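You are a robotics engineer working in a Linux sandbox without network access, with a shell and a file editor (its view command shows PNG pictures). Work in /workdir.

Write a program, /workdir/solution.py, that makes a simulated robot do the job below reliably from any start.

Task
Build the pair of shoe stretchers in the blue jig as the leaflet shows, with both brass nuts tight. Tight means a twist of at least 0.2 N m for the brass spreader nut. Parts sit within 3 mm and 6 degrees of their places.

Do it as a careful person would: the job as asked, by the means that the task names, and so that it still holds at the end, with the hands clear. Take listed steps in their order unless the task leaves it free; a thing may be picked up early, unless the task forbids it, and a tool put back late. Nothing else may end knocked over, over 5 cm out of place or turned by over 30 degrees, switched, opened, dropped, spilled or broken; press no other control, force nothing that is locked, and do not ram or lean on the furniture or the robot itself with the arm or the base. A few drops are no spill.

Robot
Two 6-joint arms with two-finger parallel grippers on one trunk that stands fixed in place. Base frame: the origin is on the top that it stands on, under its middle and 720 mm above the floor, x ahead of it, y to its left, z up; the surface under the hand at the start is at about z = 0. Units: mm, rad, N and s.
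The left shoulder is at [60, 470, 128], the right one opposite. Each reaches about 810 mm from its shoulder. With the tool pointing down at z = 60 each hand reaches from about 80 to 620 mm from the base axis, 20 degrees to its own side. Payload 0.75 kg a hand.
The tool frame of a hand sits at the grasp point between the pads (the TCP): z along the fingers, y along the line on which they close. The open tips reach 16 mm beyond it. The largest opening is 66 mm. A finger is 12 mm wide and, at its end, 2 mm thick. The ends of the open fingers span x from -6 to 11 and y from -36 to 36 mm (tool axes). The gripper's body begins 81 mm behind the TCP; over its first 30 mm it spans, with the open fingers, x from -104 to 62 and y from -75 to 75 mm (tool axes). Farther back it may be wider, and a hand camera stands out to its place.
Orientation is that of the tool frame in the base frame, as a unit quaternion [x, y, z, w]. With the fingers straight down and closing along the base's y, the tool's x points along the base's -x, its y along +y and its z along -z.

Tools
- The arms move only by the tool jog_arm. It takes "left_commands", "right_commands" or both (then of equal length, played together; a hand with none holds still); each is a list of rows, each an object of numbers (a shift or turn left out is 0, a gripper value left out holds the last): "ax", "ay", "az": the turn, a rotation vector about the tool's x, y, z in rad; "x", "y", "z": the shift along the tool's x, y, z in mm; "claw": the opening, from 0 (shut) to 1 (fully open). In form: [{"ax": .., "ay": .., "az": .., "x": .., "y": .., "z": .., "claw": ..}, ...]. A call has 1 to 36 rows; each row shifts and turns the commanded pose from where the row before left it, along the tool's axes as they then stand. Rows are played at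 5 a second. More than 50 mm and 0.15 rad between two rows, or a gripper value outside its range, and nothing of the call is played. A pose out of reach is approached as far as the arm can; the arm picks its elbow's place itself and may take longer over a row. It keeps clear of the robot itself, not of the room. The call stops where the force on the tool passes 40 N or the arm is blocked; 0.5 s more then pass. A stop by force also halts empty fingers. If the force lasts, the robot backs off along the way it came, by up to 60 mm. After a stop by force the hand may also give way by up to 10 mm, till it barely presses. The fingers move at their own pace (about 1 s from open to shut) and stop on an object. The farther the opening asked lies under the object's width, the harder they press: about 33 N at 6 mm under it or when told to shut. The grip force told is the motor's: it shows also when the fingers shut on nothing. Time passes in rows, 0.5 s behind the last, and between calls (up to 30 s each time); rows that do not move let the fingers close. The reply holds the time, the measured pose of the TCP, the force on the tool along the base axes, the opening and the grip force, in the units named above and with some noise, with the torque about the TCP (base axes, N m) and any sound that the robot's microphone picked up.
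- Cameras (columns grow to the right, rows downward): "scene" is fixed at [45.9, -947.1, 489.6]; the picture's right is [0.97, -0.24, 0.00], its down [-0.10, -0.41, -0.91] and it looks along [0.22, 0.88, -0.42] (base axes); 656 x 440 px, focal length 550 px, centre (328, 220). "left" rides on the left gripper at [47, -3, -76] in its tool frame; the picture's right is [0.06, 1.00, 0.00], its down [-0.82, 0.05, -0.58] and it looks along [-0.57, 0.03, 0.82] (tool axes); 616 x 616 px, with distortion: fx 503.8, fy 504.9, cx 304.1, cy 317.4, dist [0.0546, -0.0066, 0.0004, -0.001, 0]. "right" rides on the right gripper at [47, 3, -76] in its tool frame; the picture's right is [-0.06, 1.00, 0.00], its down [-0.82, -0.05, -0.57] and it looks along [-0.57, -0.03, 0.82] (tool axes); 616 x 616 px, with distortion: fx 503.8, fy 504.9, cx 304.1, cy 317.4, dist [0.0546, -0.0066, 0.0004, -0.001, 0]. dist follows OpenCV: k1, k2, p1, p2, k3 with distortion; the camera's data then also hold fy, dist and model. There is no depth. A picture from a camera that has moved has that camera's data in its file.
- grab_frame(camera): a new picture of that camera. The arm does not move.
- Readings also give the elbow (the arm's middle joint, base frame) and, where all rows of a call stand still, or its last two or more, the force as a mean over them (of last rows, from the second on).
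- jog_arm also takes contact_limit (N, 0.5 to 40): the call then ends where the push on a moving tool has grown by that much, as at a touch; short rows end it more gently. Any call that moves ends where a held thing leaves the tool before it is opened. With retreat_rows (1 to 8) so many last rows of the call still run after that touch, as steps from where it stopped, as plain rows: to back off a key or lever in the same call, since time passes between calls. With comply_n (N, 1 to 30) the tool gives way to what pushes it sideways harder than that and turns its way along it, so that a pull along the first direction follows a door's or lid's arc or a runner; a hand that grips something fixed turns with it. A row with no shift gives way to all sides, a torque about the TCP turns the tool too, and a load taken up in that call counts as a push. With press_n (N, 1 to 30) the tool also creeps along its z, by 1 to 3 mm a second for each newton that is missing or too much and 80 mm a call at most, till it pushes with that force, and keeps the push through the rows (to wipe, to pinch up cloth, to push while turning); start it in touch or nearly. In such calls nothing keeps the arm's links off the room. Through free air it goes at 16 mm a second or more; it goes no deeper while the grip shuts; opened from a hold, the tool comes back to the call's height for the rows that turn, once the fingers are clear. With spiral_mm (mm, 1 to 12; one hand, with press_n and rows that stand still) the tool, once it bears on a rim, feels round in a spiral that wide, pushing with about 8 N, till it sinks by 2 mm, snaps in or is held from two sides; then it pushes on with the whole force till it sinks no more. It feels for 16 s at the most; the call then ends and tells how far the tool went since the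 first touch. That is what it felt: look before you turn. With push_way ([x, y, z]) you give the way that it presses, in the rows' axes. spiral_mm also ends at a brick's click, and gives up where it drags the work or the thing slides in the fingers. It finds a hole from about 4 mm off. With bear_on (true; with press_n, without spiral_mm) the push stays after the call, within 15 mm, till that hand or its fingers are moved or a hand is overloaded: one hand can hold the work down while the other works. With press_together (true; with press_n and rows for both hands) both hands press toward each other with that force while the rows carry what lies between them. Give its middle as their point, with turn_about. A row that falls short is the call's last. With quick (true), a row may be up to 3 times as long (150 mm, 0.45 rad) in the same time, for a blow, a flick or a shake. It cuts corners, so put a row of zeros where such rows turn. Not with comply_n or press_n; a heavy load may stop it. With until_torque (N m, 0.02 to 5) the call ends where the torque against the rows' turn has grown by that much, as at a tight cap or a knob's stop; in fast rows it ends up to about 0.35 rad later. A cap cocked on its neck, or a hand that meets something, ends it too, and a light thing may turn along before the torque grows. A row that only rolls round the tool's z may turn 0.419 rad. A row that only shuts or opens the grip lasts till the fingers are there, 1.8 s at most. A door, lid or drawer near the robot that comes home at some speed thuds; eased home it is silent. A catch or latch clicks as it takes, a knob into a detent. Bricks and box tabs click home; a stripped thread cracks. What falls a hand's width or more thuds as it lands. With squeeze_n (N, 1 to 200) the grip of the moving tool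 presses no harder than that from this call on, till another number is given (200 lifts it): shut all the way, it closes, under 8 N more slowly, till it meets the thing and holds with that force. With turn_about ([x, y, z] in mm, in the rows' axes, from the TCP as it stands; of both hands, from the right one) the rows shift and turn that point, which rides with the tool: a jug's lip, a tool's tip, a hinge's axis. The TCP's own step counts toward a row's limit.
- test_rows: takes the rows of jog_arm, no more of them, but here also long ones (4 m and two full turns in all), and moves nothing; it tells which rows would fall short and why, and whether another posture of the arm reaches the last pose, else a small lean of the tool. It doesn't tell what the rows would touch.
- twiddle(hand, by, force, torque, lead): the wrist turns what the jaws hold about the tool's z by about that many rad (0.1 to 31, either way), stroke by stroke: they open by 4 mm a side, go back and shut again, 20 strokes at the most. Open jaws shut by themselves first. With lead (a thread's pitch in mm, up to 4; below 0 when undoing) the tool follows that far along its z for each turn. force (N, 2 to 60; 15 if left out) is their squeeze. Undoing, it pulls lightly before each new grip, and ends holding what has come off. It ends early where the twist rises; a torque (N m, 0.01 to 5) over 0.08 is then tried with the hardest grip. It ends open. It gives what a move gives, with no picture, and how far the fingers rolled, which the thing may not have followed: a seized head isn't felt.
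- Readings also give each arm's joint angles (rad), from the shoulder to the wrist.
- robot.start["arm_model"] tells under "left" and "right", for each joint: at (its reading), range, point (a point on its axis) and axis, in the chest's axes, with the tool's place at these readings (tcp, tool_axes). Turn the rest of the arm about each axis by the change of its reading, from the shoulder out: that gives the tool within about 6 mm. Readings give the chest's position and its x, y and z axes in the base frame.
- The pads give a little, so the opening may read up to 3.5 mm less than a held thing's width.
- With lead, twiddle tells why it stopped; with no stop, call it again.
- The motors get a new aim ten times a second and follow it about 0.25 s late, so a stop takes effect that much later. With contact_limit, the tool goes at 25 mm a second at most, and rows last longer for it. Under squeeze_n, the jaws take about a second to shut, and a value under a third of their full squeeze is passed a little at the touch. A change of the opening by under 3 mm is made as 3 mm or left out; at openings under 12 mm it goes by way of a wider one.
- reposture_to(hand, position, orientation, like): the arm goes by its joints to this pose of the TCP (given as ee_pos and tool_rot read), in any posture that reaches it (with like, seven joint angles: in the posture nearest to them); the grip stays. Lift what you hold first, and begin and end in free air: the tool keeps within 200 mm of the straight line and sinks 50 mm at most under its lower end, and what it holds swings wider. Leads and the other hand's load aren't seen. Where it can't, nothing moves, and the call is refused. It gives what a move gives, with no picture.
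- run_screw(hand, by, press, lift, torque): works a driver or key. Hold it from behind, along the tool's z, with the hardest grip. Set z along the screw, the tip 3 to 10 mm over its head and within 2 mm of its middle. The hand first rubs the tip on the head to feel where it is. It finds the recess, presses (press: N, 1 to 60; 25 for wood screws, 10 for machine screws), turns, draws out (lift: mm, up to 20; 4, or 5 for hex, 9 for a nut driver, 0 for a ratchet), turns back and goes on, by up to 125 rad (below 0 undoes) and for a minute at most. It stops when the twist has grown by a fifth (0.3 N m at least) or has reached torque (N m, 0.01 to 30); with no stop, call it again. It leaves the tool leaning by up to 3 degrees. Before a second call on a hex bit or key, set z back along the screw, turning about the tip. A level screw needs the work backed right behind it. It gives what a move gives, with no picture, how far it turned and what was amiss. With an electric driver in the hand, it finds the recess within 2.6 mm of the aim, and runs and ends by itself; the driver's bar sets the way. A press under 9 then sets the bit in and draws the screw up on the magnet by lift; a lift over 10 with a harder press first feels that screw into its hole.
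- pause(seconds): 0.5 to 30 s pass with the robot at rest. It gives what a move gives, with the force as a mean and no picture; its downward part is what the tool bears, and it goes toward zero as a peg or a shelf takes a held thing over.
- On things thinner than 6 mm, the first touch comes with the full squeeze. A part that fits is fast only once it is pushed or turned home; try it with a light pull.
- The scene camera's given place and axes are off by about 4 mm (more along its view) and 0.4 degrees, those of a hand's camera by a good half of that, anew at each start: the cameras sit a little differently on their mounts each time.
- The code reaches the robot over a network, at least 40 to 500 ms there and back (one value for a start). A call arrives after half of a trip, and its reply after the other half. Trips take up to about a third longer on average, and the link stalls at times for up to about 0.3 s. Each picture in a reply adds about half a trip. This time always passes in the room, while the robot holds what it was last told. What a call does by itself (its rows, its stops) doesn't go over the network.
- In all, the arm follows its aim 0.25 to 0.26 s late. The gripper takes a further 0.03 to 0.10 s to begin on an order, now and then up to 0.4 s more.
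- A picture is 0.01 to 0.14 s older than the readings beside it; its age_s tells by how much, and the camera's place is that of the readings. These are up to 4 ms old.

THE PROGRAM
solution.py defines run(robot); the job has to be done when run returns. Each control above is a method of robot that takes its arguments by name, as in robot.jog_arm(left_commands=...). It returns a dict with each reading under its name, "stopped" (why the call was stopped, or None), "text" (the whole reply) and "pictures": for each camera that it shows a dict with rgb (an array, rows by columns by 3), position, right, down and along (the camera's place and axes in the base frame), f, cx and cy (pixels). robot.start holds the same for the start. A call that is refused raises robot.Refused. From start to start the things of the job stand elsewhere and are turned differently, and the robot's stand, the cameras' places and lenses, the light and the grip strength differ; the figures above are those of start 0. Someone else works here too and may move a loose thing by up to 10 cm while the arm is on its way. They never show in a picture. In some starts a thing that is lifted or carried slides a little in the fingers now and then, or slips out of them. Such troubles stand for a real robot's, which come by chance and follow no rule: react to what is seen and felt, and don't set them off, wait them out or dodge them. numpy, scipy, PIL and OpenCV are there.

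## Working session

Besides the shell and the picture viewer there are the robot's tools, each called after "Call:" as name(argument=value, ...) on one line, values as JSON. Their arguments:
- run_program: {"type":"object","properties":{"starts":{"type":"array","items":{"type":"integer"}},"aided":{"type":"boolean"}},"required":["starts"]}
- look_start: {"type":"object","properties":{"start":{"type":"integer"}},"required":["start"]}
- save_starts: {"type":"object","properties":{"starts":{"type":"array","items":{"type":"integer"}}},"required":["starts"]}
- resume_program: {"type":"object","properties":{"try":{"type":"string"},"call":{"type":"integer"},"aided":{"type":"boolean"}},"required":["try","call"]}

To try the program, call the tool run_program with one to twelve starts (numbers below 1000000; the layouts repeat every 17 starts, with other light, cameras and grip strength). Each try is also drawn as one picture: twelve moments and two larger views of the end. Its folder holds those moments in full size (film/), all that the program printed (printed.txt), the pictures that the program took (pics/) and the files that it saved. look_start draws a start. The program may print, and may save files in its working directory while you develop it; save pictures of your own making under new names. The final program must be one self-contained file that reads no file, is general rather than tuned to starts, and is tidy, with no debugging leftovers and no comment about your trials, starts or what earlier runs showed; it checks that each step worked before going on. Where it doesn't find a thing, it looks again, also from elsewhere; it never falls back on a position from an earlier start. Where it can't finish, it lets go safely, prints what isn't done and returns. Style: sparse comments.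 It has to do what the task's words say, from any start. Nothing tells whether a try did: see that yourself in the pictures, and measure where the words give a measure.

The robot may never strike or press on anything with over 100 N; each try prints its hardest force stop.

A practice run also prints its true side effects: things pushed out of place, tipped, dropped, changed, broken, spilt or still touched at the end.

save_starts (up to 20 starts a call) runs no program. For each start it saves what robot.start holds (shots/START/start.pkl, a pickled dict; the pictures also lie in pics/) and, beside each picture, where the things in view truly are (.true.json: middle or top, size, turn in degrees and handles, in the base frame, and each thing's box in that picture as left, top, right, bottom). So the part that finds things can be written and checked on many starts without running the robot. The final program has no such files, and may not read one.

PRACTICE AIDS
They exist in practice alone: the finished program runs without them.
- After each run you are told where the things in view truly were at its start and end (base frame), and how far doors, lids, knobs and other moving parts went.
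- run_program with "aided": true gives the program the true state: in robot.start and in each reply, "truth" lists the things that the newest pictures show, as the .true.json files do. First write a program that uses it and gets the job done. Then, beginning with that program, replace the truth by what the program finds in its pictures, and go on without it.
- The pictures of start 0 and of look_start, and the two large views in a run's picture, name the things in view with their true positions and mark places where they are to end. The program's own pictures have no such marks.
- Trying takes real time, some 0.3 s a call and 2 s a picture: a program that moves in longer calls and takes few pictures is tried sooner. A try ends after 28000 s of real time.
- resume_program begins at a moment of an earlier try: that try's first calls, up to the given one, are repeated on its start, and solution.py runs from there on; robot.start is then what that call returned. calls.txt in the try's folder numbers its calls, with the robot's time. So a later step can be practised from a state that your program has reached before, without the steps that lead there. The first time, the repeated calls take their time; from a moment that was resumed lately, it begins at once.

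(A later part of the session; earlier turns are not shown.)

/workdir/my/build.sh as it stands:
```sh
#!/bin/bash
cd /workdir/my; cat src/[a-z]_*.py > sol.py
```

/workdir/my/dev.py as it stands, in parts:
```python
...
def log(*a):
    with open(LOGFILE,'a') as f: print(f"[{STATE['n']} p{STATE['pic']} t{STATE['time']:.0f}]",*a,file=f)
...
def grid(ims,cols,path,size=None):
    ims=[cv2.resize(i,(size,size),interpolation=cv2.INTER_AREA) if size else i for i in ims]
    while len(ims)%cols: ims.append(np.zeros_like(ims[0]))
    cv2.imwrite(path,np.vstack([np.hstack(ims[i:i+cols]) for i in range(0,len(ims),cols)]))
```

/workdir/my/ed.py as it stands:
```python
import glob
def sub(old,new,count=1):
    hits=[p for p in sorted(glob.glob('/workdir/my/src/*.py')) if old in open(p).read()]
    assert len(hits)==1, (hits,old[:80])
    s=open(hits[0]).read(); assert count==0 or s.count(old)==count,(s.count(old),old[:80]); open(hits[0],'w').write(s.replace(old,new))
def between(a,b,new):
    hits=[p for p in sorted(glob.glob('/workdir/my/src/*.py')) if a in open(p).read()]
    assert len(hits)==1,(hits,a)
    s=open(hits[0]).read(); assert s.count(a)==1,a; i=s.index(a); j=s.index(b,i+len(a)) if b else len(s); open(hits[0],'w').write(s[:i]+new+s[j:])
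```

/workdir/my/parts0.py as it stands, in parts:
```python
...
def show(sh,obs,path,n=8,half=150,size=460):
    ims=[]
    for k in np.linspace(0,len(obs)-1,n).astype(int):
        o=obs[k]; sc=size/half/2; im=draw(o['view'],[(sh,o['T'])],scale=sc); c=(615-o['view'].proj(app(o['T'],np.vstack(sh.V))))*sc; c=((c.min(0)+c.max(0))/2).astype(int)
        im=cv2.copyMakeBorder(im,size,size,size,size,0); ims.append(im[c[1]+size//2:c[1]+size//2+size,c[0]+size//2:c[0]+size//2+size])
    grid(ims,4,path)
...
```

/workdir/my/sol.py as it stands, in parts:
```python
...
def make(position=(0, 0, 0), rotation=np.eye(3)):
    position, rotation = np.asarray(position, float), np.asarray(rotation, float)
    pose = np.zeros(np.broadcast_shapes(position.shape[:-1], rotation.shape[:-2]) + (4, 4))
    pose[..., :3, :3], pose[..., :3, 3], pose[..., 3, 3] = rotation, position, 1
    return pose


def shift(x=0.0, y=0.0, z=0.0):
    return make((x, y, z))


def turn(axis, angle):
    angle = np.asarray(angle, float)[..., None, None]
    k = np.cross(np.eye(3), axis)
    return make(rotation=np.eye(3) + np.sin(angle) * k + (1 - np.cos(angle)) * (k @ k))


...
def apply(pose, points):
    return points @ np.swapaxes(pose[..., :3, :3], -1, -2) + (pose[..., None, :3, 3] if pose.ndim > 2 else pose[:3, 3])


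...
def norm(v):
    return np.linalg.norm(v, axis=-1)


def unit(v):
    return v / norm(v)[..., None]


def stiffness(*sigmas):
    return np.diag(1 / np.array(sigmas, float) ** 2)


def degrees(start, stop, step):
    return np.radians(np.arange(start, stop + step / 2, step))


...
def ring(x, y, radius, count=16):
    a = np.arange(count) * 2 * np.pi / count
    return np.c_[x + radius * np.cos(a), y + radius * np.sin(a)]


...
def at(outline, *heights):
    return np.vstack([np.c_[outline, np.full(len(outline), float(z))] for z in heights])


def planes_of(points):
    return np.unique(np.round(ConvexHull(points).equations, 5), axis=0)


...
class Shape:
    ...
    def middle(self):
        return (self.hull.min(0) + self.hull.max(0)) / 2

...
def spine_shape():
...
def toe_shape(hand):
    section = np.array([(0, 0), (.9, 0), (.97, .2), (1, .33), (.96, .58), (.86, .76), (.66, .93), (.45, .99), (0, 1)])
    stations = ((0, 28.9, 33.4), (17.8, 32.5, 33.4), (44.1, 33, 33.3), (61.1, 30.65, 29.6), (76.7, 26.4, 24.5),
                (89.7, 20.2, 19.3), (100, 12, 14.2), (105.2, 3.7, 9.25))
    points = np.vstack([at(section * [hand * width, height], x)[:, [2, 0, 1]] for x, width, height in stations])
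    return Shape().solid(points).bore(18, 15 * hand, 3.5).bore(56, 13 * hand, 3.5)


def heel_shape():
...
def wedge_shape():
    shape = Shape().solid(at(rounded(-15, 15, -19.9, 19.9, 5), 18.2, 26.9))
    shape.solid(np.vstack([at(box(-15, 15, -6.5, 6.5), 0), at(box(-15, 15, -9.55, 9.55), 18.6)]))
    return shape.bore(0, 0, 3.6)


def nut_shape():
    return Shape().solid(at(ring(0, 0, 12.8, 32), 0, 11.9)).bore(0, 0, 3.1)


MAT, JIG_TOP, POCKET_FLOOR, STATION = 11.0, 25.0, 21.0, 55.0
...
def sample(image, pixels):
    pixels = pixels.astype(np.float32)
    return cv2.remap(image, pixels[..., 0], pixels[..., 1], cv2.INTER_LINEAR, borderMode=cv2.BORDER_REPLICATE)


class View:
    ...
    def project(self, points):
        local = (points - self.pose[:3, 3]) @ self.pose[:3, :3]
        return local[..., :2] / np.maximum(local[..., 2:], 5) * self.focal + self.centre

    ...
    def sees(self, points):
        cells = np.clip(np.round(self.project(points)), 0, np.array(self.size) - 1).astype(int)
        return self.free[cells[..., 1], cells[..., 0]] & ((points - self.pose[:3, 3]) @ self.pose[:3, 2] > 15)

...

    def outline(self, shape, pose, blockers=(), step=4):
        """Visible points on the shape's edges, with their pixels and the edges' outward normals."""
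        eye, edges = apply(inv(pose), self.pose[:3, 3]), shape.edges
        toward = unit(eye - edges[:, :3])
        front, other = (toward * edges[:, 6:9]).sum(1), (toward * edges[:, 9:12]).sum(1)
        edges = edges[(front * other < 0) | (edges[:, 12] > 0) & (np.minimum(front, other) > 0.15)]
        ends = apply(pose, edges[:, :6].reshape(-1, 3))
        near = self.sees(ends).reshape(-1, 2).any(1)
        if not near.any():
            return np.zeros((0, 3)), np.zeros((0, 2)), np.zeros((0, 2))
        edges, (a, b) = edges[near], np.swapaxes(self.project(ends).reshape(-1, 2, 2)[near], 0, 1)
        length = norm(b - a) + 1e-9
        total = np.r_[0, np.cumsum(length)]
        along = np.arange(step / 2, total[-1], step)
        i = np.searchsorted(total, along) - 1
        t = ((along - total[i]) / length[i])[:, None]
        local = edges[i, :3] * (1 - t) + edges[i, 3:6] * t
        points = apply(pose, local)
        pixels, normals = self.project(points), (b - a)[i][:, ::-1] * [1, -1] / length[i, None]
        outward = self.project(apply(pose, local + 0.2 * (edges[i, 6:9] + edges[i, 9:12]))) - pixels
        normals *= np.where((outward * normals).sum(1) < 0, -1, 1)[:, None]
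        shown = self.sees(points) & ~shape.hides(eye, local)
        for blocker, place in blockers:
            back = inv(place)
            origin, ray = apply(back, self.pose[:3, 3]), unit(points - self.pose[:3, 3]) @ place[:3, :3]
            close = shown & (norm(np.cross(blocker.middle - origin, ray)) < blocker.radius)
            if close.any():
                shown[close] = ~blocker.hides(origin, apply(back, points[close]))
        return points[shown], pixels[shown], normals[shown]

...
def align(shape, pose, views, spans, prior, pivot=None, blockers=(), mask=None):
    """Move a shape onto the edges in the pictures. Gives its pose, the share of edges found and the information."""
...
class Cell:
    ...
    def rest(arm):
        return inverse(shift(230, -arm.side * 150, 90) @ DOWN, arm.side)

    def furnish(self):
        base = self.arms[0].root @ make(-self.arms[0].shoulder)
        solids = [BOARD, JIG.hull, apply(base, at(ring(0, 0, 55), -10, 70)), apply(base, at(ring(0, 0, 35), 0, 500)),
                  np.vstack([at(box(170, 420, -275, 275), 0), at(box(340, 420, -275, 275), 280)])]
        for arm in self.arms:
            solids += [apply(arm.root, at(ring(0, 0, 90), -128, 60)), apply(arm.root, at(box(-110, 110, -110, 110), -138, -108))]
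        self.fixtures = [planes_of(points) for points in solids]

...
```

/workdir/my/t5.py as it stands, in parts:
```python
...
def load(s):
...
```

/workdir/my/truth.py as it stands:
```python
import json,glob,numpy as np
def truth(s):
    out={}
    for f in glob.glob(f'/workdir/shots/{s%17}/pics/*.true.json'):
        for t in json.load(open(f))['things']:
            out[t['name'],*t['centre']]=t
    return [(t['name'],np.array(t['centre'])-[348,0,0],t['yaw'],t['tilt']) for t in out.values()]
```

View /workdir/my/o.png

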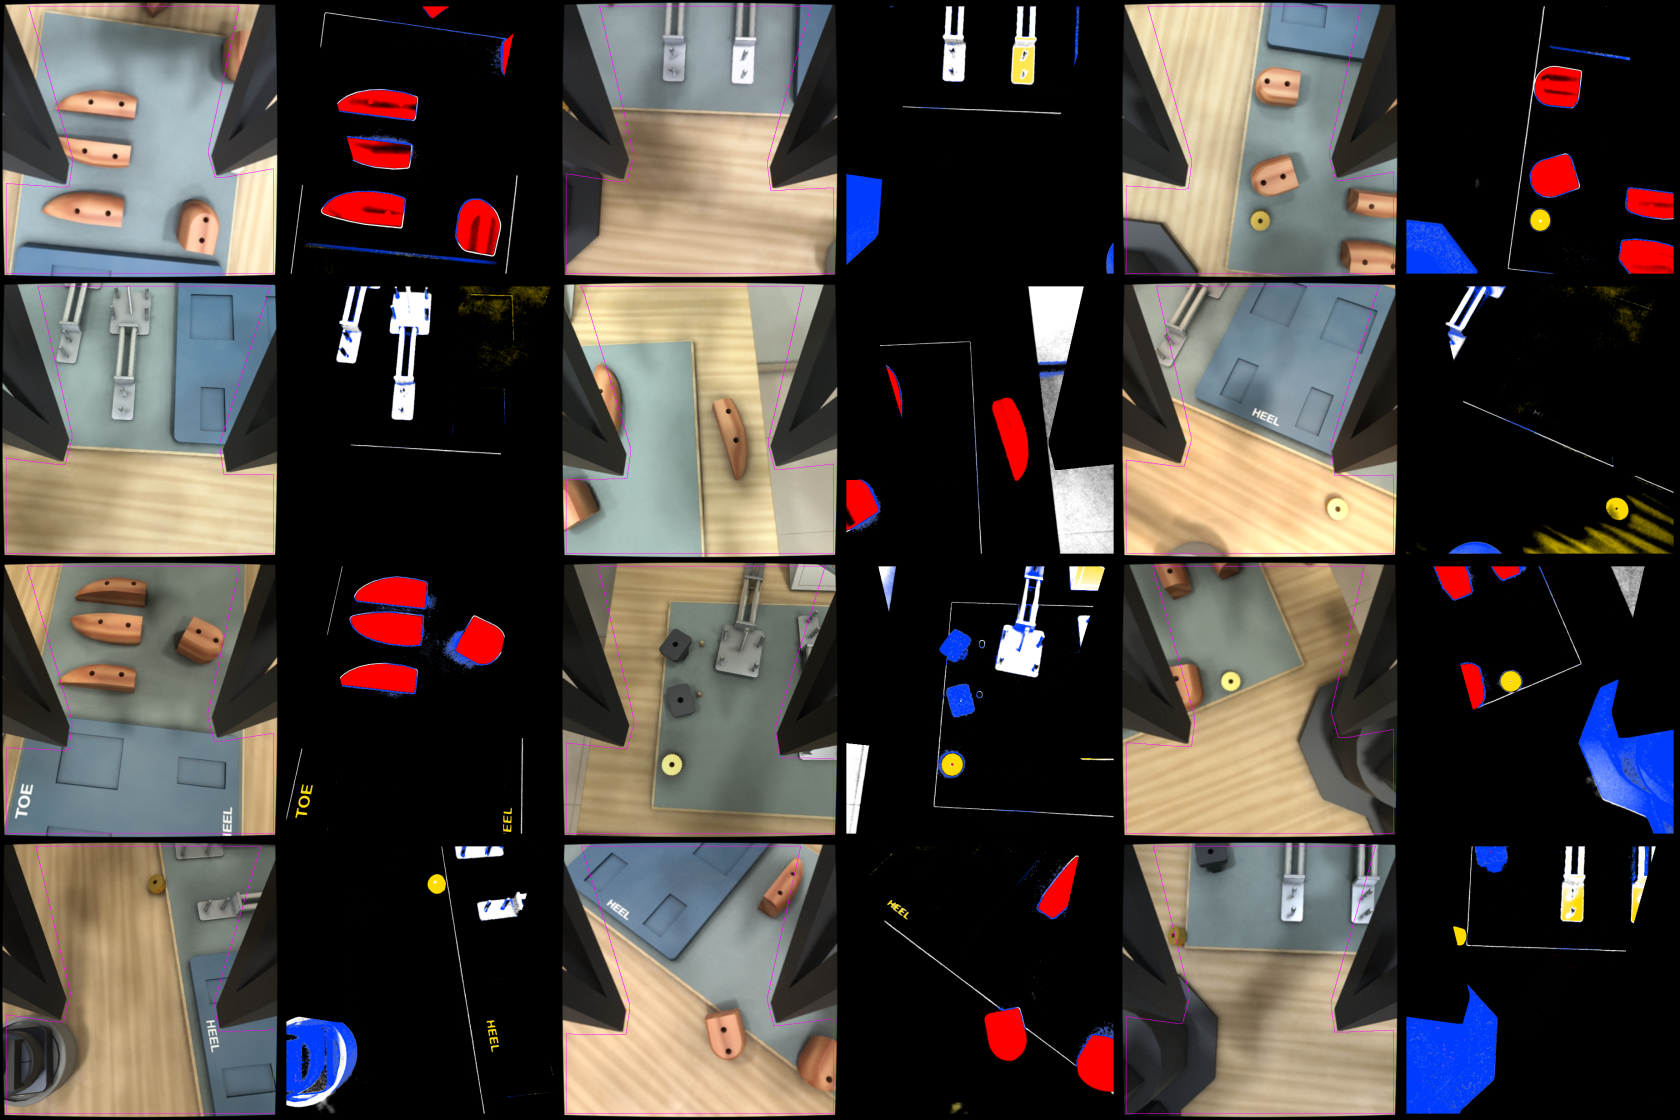

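```bash
cd /workdir/my && cat > src/e_parts.py <<'EOF'
# ---------------------------------------------------------------- finding the parts

class Kind:
    """A sort of part: its shape, its colour, and the ways in which it can rest."""

    def __init__(self, name, shape, tint, weight_at, twins=(0,)):
        self.name, self.shape, self.tint, self.weight_at = name, shape, tint, np.array(weight_at, float)
        self.twins = turn(Z, np.radians(twins))

    @functools.cached_property
    def stances(self):
        """The part's poses at rest on a level top, under its centre of mass, with the angle that would tip each."""
        points = self.shape.hull - self.weight_at
        planes = planes_of(points)
        found = []
        for plane in planes[np.argsort(-planes[:, 3])]:
            down = plane[:3]
            if all(down @ pose[2, :3] > -0.9 for pose, _ in found):
                upright = make(rotation=Rotation.align_vectors([-Z], [down])[0].as_matrix())
                standing = apply(upright, points)
                foot = standing[standing[:, 2] < plane[3] + 0.2, :2]
                room = -ConvexHull(foot, qhull_options='QJ').equations[:, 2].max()
                if room > 0.5:
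                    found.append((shift(z=-plane[3]) @ upright @ make(-self.weight_at), np.arctan2(room, -plane[3])))
        return found


class Part:
    def __init__(self, kind, pose):
        self.kind, self.shape, self.pose = kind, kind.shape, pose

    @property
    def points(self):
        return apply(self.pose, self.shape.surface)

    @property
    def place(self):
        return apply(self.pose, self.shape.middle)


SPINE = Kind('spine', spine_shape(), 'steel', (121, 0, 9))
LEFT_TOE = Kind('left toe half', toe_shape(1), 'cedar', (44, 14, 14))
RIGHT_TOE = Kind('right toe half', toe_shape(-1), 'cedar', (44, -14, 14))
HEEL = Kind('heel block', heel_shape(), 'cedar', (-25, 0, 20))
WEDGE = Kind('wedge', wedge_shape(), 'black', (0, 0, 16.8), (0, 180))
NUT = Kind('nut', nut_shape(), 'brass', (0, 0, 6))
KINDS = (SPINE, LEFT_TOE, RIGHT_TOE, HEEL, WEDGE, NUT)


def ground(points):
    x, y = np.abs(points[..., 0]), np.abs(points[..., 1])
    return np.where((x < 135) & (y < 105), JIG_TOP, np.where((x < 150) & (y < 420), MAT, 0))


def hover(shape, pose):
    points = apply(pose, shape.sparse)
    return (points[..., 2] - ground(points)).min(-1)


def silhouette(view, shape, pose, place, cell, half):
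    """What the shape hides of a level square around a place."""
    image, eye = np.zeros((2 * half + 1,) * 2, np.float32), view.pose[:3, 3]
    for corners in shape.corners:
        rays = apply(pose, corners) - eye
        flat = ((eye - place)[:2] + rays[:, :2] * (place - eye)[2] / np.minimum(rays[:, 2:], -1)) / cell + half
        cv2.fillConvexPoly(image, cv2.convexHull((flat[:, ::-1] * 16).astype(np.int32)), 1, shift=4)
    return image


def square(place, cell, half):
    return place + np.pad(np.moveaxis(np.mgrid[-half:half + 1, -half:half + 1], 0, -1), ((0, 0), (0, 0), (0, 1))) * cell


def best_views(views, place, radius, count):
    """The pictures that show a place best, from different sides."""
    around = place + at(ring(0, 0, radius, 12), 0) * np.array([1, 0.4])[:, None, None]
    ways = np.array([view.pose[:3, 3] - place for view in views]).reshape(-1, 3)
    shown = np.array([(view.sees(around) & ~view.covered(around)).mean() for view in views])
    worth, chosen = shown ** 2 * (shown > 0.3) * (unit(ways)[:, 2] > 0.5) / np.sqrt(norm(ways) + 100), []
    while len(chosen) < count and worth.any():
        i = worth.argmax()
        chosen.append(views[i])
        worth = worth * np.minimum(1, 0.3 + 2 * norm(unit(ways) - unit(ways[i])))
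        worth[i] = 0
    return chosen


def overlap(kind, pose, views):
    """How well the shape's silhouette agrees with the area of its colour."""
    place, cell, inside, whole = apply(pose, kind.shape.middle), kind.shape.radius / 45, 0.0, 1.0
    for view in views:
        evidence = view.evidence(square(place, cell, 62), kind.tint)
        shade = silhouette(view, kind.shape, pose, place, cell, 62)
        rim = cv2.dilate(shade, np.ones((int(10 / cell),) * 2)) - shade
        inside += (shade * np.maximum(evidence, 0)).sum()
        whole += (shade * np.abs(evidence) + rim * np.maximum(evidence, 0)).sum()
    return inside / whole


def refine(kind, pose, views, blockers, spans=(8, 5, 3, 2.5)):
    """The pose that fits the pictures, near a given one, and a score of up to 1 for it."""
    pose, share, _ = align(kind.shape, pose, views, spans, stiffness(8, 8, 5, 0.2, 0.2, 0.3), blockers=blockers)
    return pose, (share + overlap(kind, pose, views)) / 2


def guesses(kind, place, views, attitudes, count):
    """The poses near a place whose silhouettes cover the part's colour best."""
    shape = kind.shape
    cell, half, reach = shape.radius / (36 if kind is SPINE else 18), 46 if kind is SPINE else 24, 26 if kind is SPINE else 12
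    maps = [view.evidence(square(place, cell, half + reach), kind.tint) for view in views]
    poses = make(place) @ attitudes @ make(-shape.middle)
    poses[:, 2, 3] -= hover(shape, poses)
    poses[:, 2, 3] = np.maximum(poses[:, 2, 3], place[2] - 15 - apply(poses, shape.middle[None])[:, 0, 2] + poses[:, 2, 3])
    scores = []
    for pose in poses:
        match = sum(cv2.matchTemplate(evidence, silhouette(view, shape, pose, place, cell, half), cv2.TM_CCORR)
                    for view, evidence in zip(views, maps))
        pose[:2, 3] += (np.array(np.unravel_index(match.argmax(), match.shape)) - reach) * cell
        scores.append(match.max() * cell ** 2)
    chosen = []
    for i in np.argsort(scores)[::-1]:
        if all(apart(kind, poses[i], other)[1] > 0.5 for _, other in chosen):
            chosen.append((scores[i], poses[i]))
            if len(chosen) == count:
                break
    return chosen


def apart(kind, a, b):
    """The distance and the angle between two poses of a part, up to its symmetry."""
    distance = norm(apply(a, kind.shape.middle) - apply(b, kind.shape.middle))
    if kind is NUT:
        return distance, np.arccos(min(abs(a[:3, 2] @ b[:3, 2]), 1))
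    cosine = (np.einsum('ij,nij->n', b[:3, :3], (a @ kind.twins)[:, :3, :3]).max() - 1) / 2
    return distance, np.arccos(np.clip(cosine, -1, 1))


def identify(tint, place, views, blockers):
    """The part that best explains a patch of colour, with its score."""
    best = (0.0, None)
    kinds = [kind for kind in KINDS if kind.tint == tint]
    views = best_views(views, place, kinds[0].shape.radius * 0.8, 4)
    for thorough in (False, True):
        found = []
        for kind in kinds if views else ():
            level = np.array([make(rotation=pose[:3, :3]) for pose, _ in kind.stances[:1 if kind is SPINE and not thorough else None]])
            attitudes = (turn(Z, degrees(0, 350, 6 if kind is SPINE else 10))[:, None] @ level).reshape(-1, 4, 4)
            if thorough and kind is not SPINE:
                attitudes = make(rotation=Rotation.random(300 if kind is NUT else 1500, random_state=len(blockers)).as_matrix())
            found += [(*guess, kind) for guess in guesses(kind, place, views[:3], attitudes, 10 if thorough else 4)]
        found.sort(key=lambda guess: -guess[0])
        for cover, pose, kind in found:
            if cover > max(0.7 * found[0][0], 100):
                pose, score = refine(kind, pose, views, blockers)
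                best = max(best, (score, Part(kind, pose)), key=lambda option: option[0])
        if best[0] > GOOD or best[0] < POOR:
            break
    return best


GOOD, POOR, FAIR = 0.8, 0.3, 0.65


def discover(views, parts, places, tints=('cedar', 'steel', 'black', 'brass')):
    """Add to the parts whatever else the pictures show over these places, given as a grid."""
    for tint in tints:
        tried = np.zeros(places.shape[:2], bool)
        while True:
            blockers = [(part.shape, part.pose) for part in parts]
            for view in views:
                view.cover(blockers)
            maps = []
            for height in HEIGHTS:
                points = places + Z * height
                votes = np.array([view.evidence(points, tint) for view in views])
                agreed = np.where(votes > 0, votes, 2 * votes).sum(0) / (np.abs(votes).sum(0) + 0.4)
                maps.append(cv2.GaussianBlur(np.maximum(agreed, 0), (0, 0), 2.5 if tint in ('cedar', 'steel') else 1.3))
            maps = np.array(maps) * ~tried * np.linspace(1, 0.9, len(HEIGHTS))[:, None, None]
            level, *cell = np.unravel_index(maps.argmax(), maps.shape)
            if maps.max() < 0.35:
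                break
            place = places[tuple(cell)] + Z * HEIGHTS[level]
            score, part = identify(tint, place, views, blockers)
            tried |= norm((places - place)[..., :2]) < (12 if score > FAIR else 25)
            print(tint, place, round(maps.max(), 2), round(score, 2), part and part.kind.name)
            if score > FAIR:
                parts.append(part)


HEIGHTS = (7, 20, 35, 50)


EOF
python - <<'EOF'
from ed import *
sub("""    def outline(self, shape""",'''    def tones(self, points):
        """Redness, brightness and blueness where these points show."""
        light = np.log(sample(self.image, self.project(points)) + np.float32(4))
        return light - light[..., 1:2] * np.float32([1, 0, 1])

    def evidence(self, points, tint):
        """From -1 to 1, whether the points show in this tint; 0 where they are not seen."""
        red, bright, blue = np.moveaxis(self.tones(points) - self.arm.mat, -1, 0)
        pale = np.minimum((blue + 0.11) / 0.04, (0.2 - red) / 0.04)
        grey, white = np.minimum(pale, (red - 0.035) / 0.02), np.minimum(pale, (bright - 0.5) / 0.1)
        cedar = (red + 0.45 * blue - 0.185) / 0.04
        value = {'cedar': cedar, 'steel': np.maximum(grey, white),
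                 'brass': np.maximum((-blue - 1.3 * red - 0.14) / 0.06, white),
                 'black': np.maximum(np.minimum(grey, (-0.15 - bright) / 0.1), np.minimum((-1.1 - bright) / 0.2, -cedar)),
                 'table': np.minimum(1.5 - np.abs(red - 0.22) / 0.04, 1.5 - np.abs(blue + 0.23) / 0.04)}[tint]
        return (np.clip(value, -1, 1) * (self.sees(points) & ~self.covered(points))).astype(np.float32)

    def cover(self, things):
        """Leave out what these shapes hide."""
        self.known = np.zeros(self.size[::-1], np.uint8)
        for shape, pose in things:
            if (apply(pose, shape.middle) - self.pose[:3, 3]) @ self.pose[:3, 2] > 0:
                for corners in shape.corners:
                    cv2.fillConvexPoly(self.known, cv2.convexHull(self.project(apply(pose, corners)).astype(np.int32)), 1)
        self.known = cv2.dilate(self.known, np.ones((5, 5), np.uint8))

    def covered(self, points):
        return sample(self.known, self.project(points)) > 0

    def outline(self, shape''')
EOF
./build.sh; cat > t6.py <<'EOF'
import sys,pickle
from t5 import *
from truth import truth
import sol
if len(sys.argv)<2:
    for k in KINDS: print(k.name,[(np.round(p[2,:3],2).tolist(),round(np.degrees(a))) for p,a in k.stances])
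for s in map(int,sys.argv[1:]):
    cell,views=load(s); cell.furnish()
    for a in cell.arms: a.mat=a.mat.astype(np.float32)
    g=np.moveaxis(np.mgrid[-300:261:4.,-540:541:4.],0,-1); places=np.dstack([g,ground(g)])
    t=time.process_time(); parts=[]
    discover(views,parts,places)
    print('time',time.process_time()-t)
    for name,c,yaw,tilt in truth(s):
        if name in('leaflet','stretcher jig','stretcher board'): continue
        p=min(parts,key=lambda p:norm(p.place-c)); print(name,c,tilt,'|',p.kind.name,p.place-c,round(np.degrees(np.arccos(p.pose[2,2]))),round(hover(p.shape,p.pose),1))
EOF
python t6.py; python t6.py 5
```

```text
spine [([0.0, 0.0, 1.0], 72), ([0.11, -0.98, -0.17], 17), ([0.11, 0.98, -0.17], 17), ([0.16, -0.03, -0.99], 1), ([-0.8, 0.0, -0.6], 4)]
left toe half [([0.0, 1.0, 0.0], 45), ([0.0, 0.0, 1.0], 45), ([-0.2, -0.64, -0.74], 11), ([-0.15, -0.98, -0.15], 7), ([1.0, 0.0, 0.0], 18)]
right toe half [([0.0, -1.0, 0.0], 45), ([0.0, 0.0, 1.0], 45), ([-0.2, 0.64, -0.74], 11), ([-0.15, 0.98, -0.15], 7), ([1.0, 0.0, 0.0], 18)]
heel block [([0.0, 0.0, 1.0], 46), ([-0.0, 0.0, -1.0], 37), ([0.0, 1.0, -0.01], 7), ([0.0, -1.0, -0.01], 7), ([-1.0, 0.0, 0.0], 39), ([0.93, 0.35, 0.01], 1), ([0.93, -0.35, 0.01], 1), ([0.74, -0.11, -0.67], 2)]
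wedge [([-0.0, 0.0, -1.0], 56), ([1.0, 0.0, 0.0], 34), ([-1.0, 0.0, 0.0], 34), ([0.0, 0.81, 0.59], 32), ([0.0, -0.81, 0.59], 32), ([0.0, 0.0, 1.0], 21)]
nut [([-0.0, 0.0, -1.0], 65), ([0.0, 0.0, 1.0], 65), ([1.0, 0.1, 0.0], 6), ([0.88, -0.47, 0.0], 6), ([0.63, 0.77, 0.0], 6), ([0.47, -0.88, 0.0], 6), ([0.1, 1.0, 0.0], 6), ([-0.1, -1.0, 0.0], 6), ([-0.47, 0.88, 0.0], 6), ([-0.63, -0.77, 0.0], 6), ([-0.88, 0.47, 0.0], 6), ([-0.96, -0.29, 0.0], 6)]
cedar [ -92. -160.   18.] 0.88 0.91 heel block
cedar [-128. -388.   18.] 0.85 0.9 heel block
cedar [   8. -468.    7.] 0.82 0.84 left toe half
cedar [  36. -168.   18.] 0.81 0.93 right toe half
cedar [  60. -300.   18.] 0.8 0.91 right toe half
cedar [  60. -236.   18.] 0.79 0.87 left toe half
steel [ 64. 272.  18.] 0.93 0.84 spine
steel [ 64. 176.  18.] 0.91 0.81 spine
steel [-268.  408.    7.] 0.9 0.46 spine
steel [-48. 540.   7.] 0.9 0.48 spine
steel [-292.  416.    7.] 0.89 0.47 spine
steel [-76. 540.   7.] 0.88 0.47 spine
steel [-276.  436.    7.] 0.88 0.45 spine
steel [-300.  392.    7.] 0.87 0.53 spine
steel [ 136. -540.    7.] 0.86 0.47 spine
steel [-252.  428.    7.] 0.86 0.46 spine
steel [-244.  400.    7.] 0.86 0.49 spine
steel [-300.  444.    7.] 0.85 0.52 spine
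steel [188.  52.   7.] 0.85 0.51 spine
steel [ 84. 540.   7.] 0.85 0.46 spine
steel [-212. -440.    7.] 0.85 0.49 spine
steel [ 12. 540.   7.] 0.85 0.46 spine
steel [-104.  540.    7.] 0.84 0.55 spine
steel [ 56. 540.   7.] 0.83 0.47 spine
steel [ 164. -540.    7.] 0.83 0.45 spine
steel [ 192. -540.    7.] 0.82 0.46 spine
steel [-228.  420.    7.] 0.82 0.47 spine
steel [ 200. -128.    7.] 0.82 0.48 spine
steel [-120. -540.    7.] 0.81 0.51 spine
steel [-276.  384.    7.] 0.81 0.49 spine
steel [ 220. -540.    7.] 0.81 0.46 spine
steel [ -92. -540.    7.] 0.81 0.51 spine
steel [180. 540.   7.] 0.8 0.5 spine
steel [148. 540.   7.] 0.8 0.49 spine
steel [  56. -540.    7.] 0.8 0.46 spine
steel [192. -64.   7.] 0.79 0.48 spine
steel [ -32. -540.    7.] 0.79 0.48 spine
steel [ -64. -540.    7.] 0.79 0.51 spine
steel [ 192. -104.    7.] 0.78 0.5 spine
steel [-204. -464.    7.] 0.78 0.51 spine
steel [-208.  436.    7.] 0.77 0.45 spine
steel [-236.  448.    7.] 0.76 0.48 spine
steel [ 108. -540.   50.] 0.76 0.45 spine
steel [-260.  456.    7.] 0.76 0.44 spine
steel [-228. -420.    7.] 0.76 0.47 spine
steel [  -4. -540.    7.] 0.75 0.49 spine
steel [ 36. 524.  35.] 0.75 0.47 spine
steel [-12. 532.  20.] 0.75 0.46 spine
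steel [ 192. -152.   20.] 0.75 0.48 spine
steel [184. 128.   7.] 0.75 0.45 spine
steel [-68. 516.  50.] 0.74 0.47 spine
steel [208. 540.   7.] 0.74 0.49 spine
steel [124. 532.  35.] 0.74 0.49 spine
steel [188.  24.   7.] 0.74 0.51 spine
steel [-128.  532.    7.] 0.73 0.52 spine
steel [-252.  376.   35.] 0.73 0.45 spine
steel [-144. -532.    7.] 0.72 0.49 spine
steel [164. 520.  50.] 0.72 0.49 spine
steel [260.  36.   7.] 0.71 0.55 spine
steel [ 64. 516.  50.] 0.71 0.46 spine
steel [-284.  464.    7.] 0.71 0.45 spine
steel [184. -40.  20.] 0.71 0.48 spine
steel [180.  76.   7.] 0.71 0.46 spine
steel [-220. -540.    7.] 0.7 0.52 spine
steel [236. 540.   7.] 0.69 0.57 spine
steel [-208. -492.    7.] 0.69 0.51 spine
steel [-172. -540.    7.] 0.68 0.53 spine
steel [-276. -388.    7.] 0.68 0.56 spine
steel [260.   8.  20.] 0.68 0.55 spine
steel [-204. -520.    7.] 0.68 0.51 spine
steel [-96. 516.  35.] 0.67 0.47 spine
steel [-252. -428.    7.] 0.67 0.49 spine
steel [-252. -396.    7.] 0.67 0.48 spine
steel [192. 516.  50.] 0.66 0.5 spine
steel [-228.  472.    7.] 0.66 0.49 spine
steel [236.  44.  35.] 0.66 0.52 spine
steel [ 244. -532.    7.] 0.65 0.45 spine
steel [-28. 512.  50.] 0.65 0.46 spine
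steel [-300. -396.    7.] 0.65 0.48 spine
steel [ 12. 512.  50.] 0.64 0.46 spine
steel [-276. -416.    7.] 0.64 0.52 spine
steel [-204.  464.    7.] 0.64 0.48 spine
steel [236.  16.  50.] 0.64 0.58 spine
steel [ -48. -520.   35.] 0.63 0.46 spine
steel [260. -20.  20.] 0.63 0.55 spine
steel [176. 104.  20.] 0.63 0.46 spine
steel [-236. -448.    7.] 0.63 0.49 spine
steel [-180. -512.   35.] 0.62 0.52 spine
steel [176. -84.  50.] 0.62 0.47 spine
steel [  40. -520.   35.] 0.62 0.5 spine
steel [-228. -512.    7.] 0.62 0.52 spine
steel [140. 512.  50.] 0.62 0.47 spine
steel [-152.  524.    7.] 0.62 0.49 spine
steel [184.  -4.   7.] 0.61 0.51 spine
steel [212.  36.  50.] 0.61 0.5 spine
steel [100. 520.  50.] 0.6 0.46 spine
steel [  84. -532.   20.] 0.6 0.46 spine
steel [-112. -516.   50.] 0.6 0.48 spine
steel [-120.  508.   35.] 0.6 0.47 spine
steel [-156. -504.   50.] 0.59 0.5 spine
steel [-204.  492.    7.] 0.59 0.47 spine
steel [-184. -484.   50.] 0.59 0.53 spine
steel [260. 532.   7.] 0.58 0.51 spine
steel [-220.  392.   50.] 0.58 0.43 spine
steel [ 260. -252.    7.] 0.58 0.6 spine
steel [ 260. -224.    7.] 0.57 0.55 spine
steel [-204. -412.   35.] 0.57 0.45 spine
steel [  24. -540.    7.] 0.56 0.46 spine
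steel [ 172. -132.   50.] 0.55 0.48 spine
steel [ -20. -516.   50.] 0.55 0.47 spine
steel [ -84. -516.   20.] 0.55 0.51 spine
steel [-184.  448.   50.] 0.54 0.46 spine
steel [-228. -472.    7.] 0.54 0.49 spine
steel [260.  64.  35.] 0.54 0.57 spine
steel [-224. -392.   50.] 0.52 0.45 spine
steel [212. 268.   7.] 0.52 0.46 spine
steel [-272. -444.    7.] 0.52 0.49 spine
steel [220. 516.  35.] 0.52 0.5 spine
steel [-300. -368.   50.] 0.52 0.49 spine
steel [ 236. -260.   35.] 0.51 0.53 spine
steel [-260. -368.   50.] 0.51 0.56 spine
steel [-184. -448.   50.] 0.51 0.5 spine
steel [-144.  500.   35.] 0.5 0.47 spine
steel [ 128. -516.   20.] 0.49 0.48 spine
steel [  32. -496.   50.] 0.49 0.48 spine
steel [ 220. -112.    7.] 0.48 0.48 spine
steel [-200.  412.   50.] 0.48 0.45 spine
steel [ 184. -516.    7.] 0.47 0.45 spine
steel [-300. -448.    7.] 0.47 0.49 spine
steel [-300.  364.   35.] 0.47 0.45 spine
steel [ 212. -516.    7.] 0.47 0.45 spine
steel [164.  44.  50.] 0.47 0.48 spine
steel [236. -12.  50.] 0.46 0.59 spine
steel [ 156. -516.    7.] 0.46 0.45 spine
steel [208. -84.   7.] 0.45 0.48 spine
steel [   8. -516.    7.] 0.45 0.47 spine
steel [-252.  480.    7.] 0.44 0.54 spine
steel [212. -48.  50.] 0.44 0.47 spine
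steel [-180.  476.   35.] 0.43 0.45 spine
steel [ 236. -216.    7.] 0.43 0.6 spine
steel [ 220. -144.    7.] 0.42 0.49 spine
steel [-300.    8.   50.] 0.41 0.47 spine
steel [204. 144.   7.] 0.41 0.44 spine
steel [208.  68.   7.] 0.41 0.48 spine
steel [-176.  516.    7.] 0.4 0.49 spine
steel [ 204. -264.   35.] 0.4 0.54 spine
steel [116. 464.  20.] 0.4 0.46 spine
steel [ 180. -176.   20.] 0.39 0.45 spine
steel [-132. -496.   50.] 0.38 0.47 spine
steel [ 44. 500.  50.] 0.38 0.47 spine
steel [-244. -532.    7.] 0.38 0.5 spine
steel [  64. -512.   20.] 0.36 0.46 spine
steel [164.  16.  50.] 0.36 0.5 spine
black [-272.  408.    7.] 0.91 0.45 wedge
black [-256.  388.    7.] 0.9 0.39 wedge
black [-248.  416.    7.] 0.88 0.44 wedge
black [-280.  432.    7.] 0.88 0.43 wedge
black [-300.  408.    7.] 0.88 0.4 wedge
black [-256.  440.    7.] 0.87 0.45 wedge
black [-212. -436.    7.] 0.87 0.48 wedge
black [-292.  384.    7.] 0.87 0.43 wedge
black [-300.  448.    7.] 0.86 0.4 wedge
black [-200.  432.    7.] 0.85 0.58 wedge
black [-220.  412.    7.] 0.85 0.42 wedge
black [-200. -460.    7.] 0.83 0.5 wedge
black [-228.  440.    7.] 0.81 0.39 wedge
black [-272.  460.    7.] 0.81 0.39 wedge
black [-220. -412.    7.] 0.8 0.52 wedge
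black [212. 276.   7.] 0.78 0.87 wedge
black [-228. -456.    7.] 0.77 0.48 wedge
black [-284. -380.    7.] 0.77 0.52 wedge
black [-228.  388.   50.] 0.76 0.4 wedge
black [120. 464.  20.] 0.76 0.84 wedge
black [-256. -380.    7.] 0.75 0.5 wedge
black [-200. -488.    7.] 0.74 0.46 wedge
black [-244.  464.    7.] 0.72 0.47 wedge
black [-216. -508.    7.] 0.71 0.45 wedge
black [-228. -540.    7.] 0.71 0.51 wedge
black [-240. -428.    7.] 0.71 0.44 wedge
black [-272.  368.   35.] 0.71 0.42 wedge
black [-272. -420.    7.] 0.71 0.46 wedge
black [-300. -420.    7.] 0.71 0.46 wedge
black [-228. -484.    7.] 0.69 0.46 wedge
black [240. 528.   7.] 0.69 0.56 wedge
black [-200.  484.    7.] 0.69 0.48 wedge
black [-292. -444.    7.] 0.68 0.43 wedge
black [-192.  456.   20.] 0.68 0.54 wedge
black [-216.  464.   20.] 0.67 0.51 wedge
black [-248. -404.    7.] 0.66 0.44 wedge
black [216. 536.   7.] 0.65 0.55 wedge
black [-300.    4.   35.] 0.65 0.44 wedge
black [-264. -444.    7.] 0.65 0.42 wedge
black [-184. -440.   50.] 0.64 0.46 wedge
black [ 260. -212.    7.] 0.62 0.44 wedge
black [-200. -540.   50.] 0.62 0.49 wedge
black [-228. -388.   50.] 0.59 0.46 wedge
black [-172.  472.   50.] 0.59 0.53 wedge
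black [ 252. -244.    7.] 0.58 0.47 wedge
black [-228.  488.    7.] 0.57 0.43 wedge
black [-192. -516.    7.] 0.54 0.44 wedge
black [-292.  476.    7.] 0.54 0.45 wedge
black [-192.  508.    7.] 0.52 0.62 wedge
black [-268.  488.    7.] 0.52 0.45 wedge
black [208. 512.  50.] 0.51 0.51 wedge
black [ 236. -220.    7.] 0.51 0.45 wedge
black [-244.  364.   50.] 0.48 0.41 wedge
black [ 232. -260.   50.] 0.48 0.45 wedge
black [-240. -516.    7.] 0.46 0.53 wedge
black [-172.  440.   50.] 0.43 0.48 wedge
black [-300. -360.   50.] 0.41 0.53 wedge
black [-164. -536.   50.] 0.38 0.69 wedge
black [-144. -540.   35.] 0.37 0.0 None
black [-192. -416.   35.] 0.36 0.48 wedge
brass [-148.  432.    7.] 0.87 0.94 nut
brass [260. -20.  35.] 0.49 0.33 nut
brass [236. -12.  50.] 0.37 0.4 nut
time 450.929209474
stretcher spine [ -5. 175.  39.] 0 | spine [-0.4   0.35  0.62] 0 -0.1
cedar toe half [  59. -233.   27.] 0 | left toe half [ 0.28 -1.04  1.61] 1 0.4
cedar toe half [  59. -166.   27.] 0 | right toe half [ 0.28 -0.68  1.32] 0 0.4
cedar heel block [-127. -381.   32.] 0 | heel block [-0.19 -0.03  1.14] 0 1.0
spreader wedge [209. 267.  14.] 180 | wedge [-0.05  0.7   1.41] 179 1.8
stretcher spine [ -5. 270.  39.] 0 | spine [-0.29  0.41  0.38] 0 -0.1
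cedar toe half [  24. -483.   17.] 90 | left toe half [-0.55 -0.3   0.98] 89 1.2
cedar toe half [  59. -301.   27.] 0 | right toe half [ 0.33 -0.78  1.74] 1 0.8
cedar heel block [ -92. -160.   32.] 0 | heel block [-0.12 -0.61  0.89] 0 0.8
spreader wedge [117. 460.  15.] 90 | wedge [0.16 0.8  0.92] 90 0.9
brass spreader nut [-147.  431.   11.] 29 | nut [-0.21  0.61  1.27] 151 1.4
brass spreader nut [-136. -243.   17.] 0 | heel block [43.88 82.39 15.89] 0 0.8
```

```bash
cd /workdir/my && python - <<'EOF'
import json,glob
for s in range(17):
    for f in glob.glob(f'/workdir/shots/{s}/pics/*scene.true.json'):
        for t in json.load(open(f))['things']:
            if t['name']=='leaflet': print(s,t['centre'],t['size'],t['yaw'],t['tilt'],end=' | ')
from truth import truth
print()
for s in range(17):
    print(s,[(n.split()[-1][:3],int(c[0]),int(c[1]),t) for n,c,y,t in truth(s) if n not in('leaflet','stretcher jig','stretcher board') and (abs(c[0])>135 or abs(c[1])>405 or abs(c[1])<125)])
EOF
python - <<'EOF'
import cv2,numpy as np
a=[cv2.imread(f'/workdir/shots/{s}/pics/000_scene.png') for s in (5,13)]
cv2.imwrite('/workdir/my/o.png',np.hstack(a))
EOF
```

```text
0 [636.0, -12.0, 133.0] [420.0, 193.0, 265.0] -89.0 0 | 1 [625.0, -32.0, 133.0] [420.0, 193.0, 265.0] -91.0 0 | 2 [624.0, 28.0, 133.0] [420.0, 193.0, 265.0] -93.0 0 | 3 [636.0, -34.0, 133.0] [420.0, 193.0, 265.0] -91.0 0 | 4 [621.0, 44.0, 133.0] [420.0, 193.0, 265.0] -89.0 0 | 5 [619.0, -59.0, 133.0] [420.0, 193.0, 265.0] -88.0 0 | 6 [618.0, 40.0, 133.0] [420.0, 193.0, 265.0] -91.0 0 | 7 [637.0, -23.0, 133.0] [420.0, 193.0, 265.0] -90.0 0 | 8 [640.0, -19.0, 133.0] [420.0, 193.0, 265.0] -90.0 0 | 9 [621.0, -54.0, 133.0] [420.0, 193.0, 265.0] -88.0 0 | 10 [625.0, -10.0, 133.0] [420.0, 193.0, 265.0] -90.0 0 | 11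 [617.0, -60.0, 133.0] [420.0, 193.0, 265.0] -89.0 0 | 12 [620.0, -14.0, 133.0] [420.0, 193.0, 265.0] -91.0 0 | 13 [621.0, 20.0, 133.0] [420.0, 193.0, 265.0] -90.0 0 | 14 [618.0, 10.0, 133.0] [420.0, 193.0, 265.0] -90.0 0 | 15 [622.0, 29.0, 133.0] [420.0, 193.0, 265.0] -88.0 0 | 16 [627.0, 45.0, 133.0] [420.0, 193.0, 265.0] -86.0 0 | 
0 [('hal', 15, -459, 0), ('wed', 113, 449, 53), ('wed', 1, 413, 0)]
1 [('blo', -163, -264, 19), ('hal', 38, -463, 0), ('wed', 146, 231, 0), ('nut', -130, 417, 0), ('nut', -145, -394, 0)]
2 [('blo', -139, -397, 0), ('hal', 25, -468, 0), ('blo', -140, -183, 0), ('wed', 161, 349, 0), ('nut', -144, 236, 0)]
3 [('blo', -65, -435, 20), ('wed', 144, 321, 0), ('nut', -196, -24, 0)]
4 [('hal', 109, -454, 8), ('blo', -150, -273, 0), ('wed', 169, 379, 53), ('nut', -274, 136, 0), ('nut', -137, -395, 0)]
5 [('wed', 209, 267, 180), ('hal', 24, -483, 90), ('wed', 117, 460, 90), ('nut', -147, 431, 29), ('nut', -136, -243, 0)]
6 [('blo', -141, -288, 0), ('nut', -116, 428, 35)]
7 [('wed', 196, 382, 90), ('hal', -3, -470, 0), ('blo', -202, -313, 97), ('wed', 60, 455, 90), ('nut', -138, 212, 0), ('nut', -193, -128, 0)]
8 [('hal', 92, -451, 10)]
9 [('hal', 2, -452, 10), ('blo', -170, -219, 16), ('nut', -133, 430, 31), ('nut', -148, -431, 30)]
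10 [('wed', 23, 441, 53), ('hal', -7, -460, 0), ('nut', -72, 414, 0), ('nut', -194, -331, 0)]
11 [('hal', -23, -455, 9), ('blo', -162, -391, 16)]
12 [('wed', 73, 410, 0), ('hal', 7, -464, 14), ('hal', 118, -452, 8), ('blo', -115, -418, 0), ('wed', -55, 446, 53), ('nut', -200, 218, 0)]
13 [('blo', -169, -170, 19), ('hal', 30, -472, 0)]
14 [('wed', 109, 436, 25), ('hal', -21, -449, 7), ('hal', 72, -475, 15), ('blo', -164, -261, 15), ('nut', -221, -180, 0)]
15 [('hal', 33, -468, 15), ('wed', 62, 416, 0), ('wed', -7, 444, 53), ('nut', -162, 230, 27)]
16 [('wed', 147, 363, 0), ('hal', 48, -454, 9), ('blo', -98, -416, 0), ('nut', -141, 158, 0)]
```

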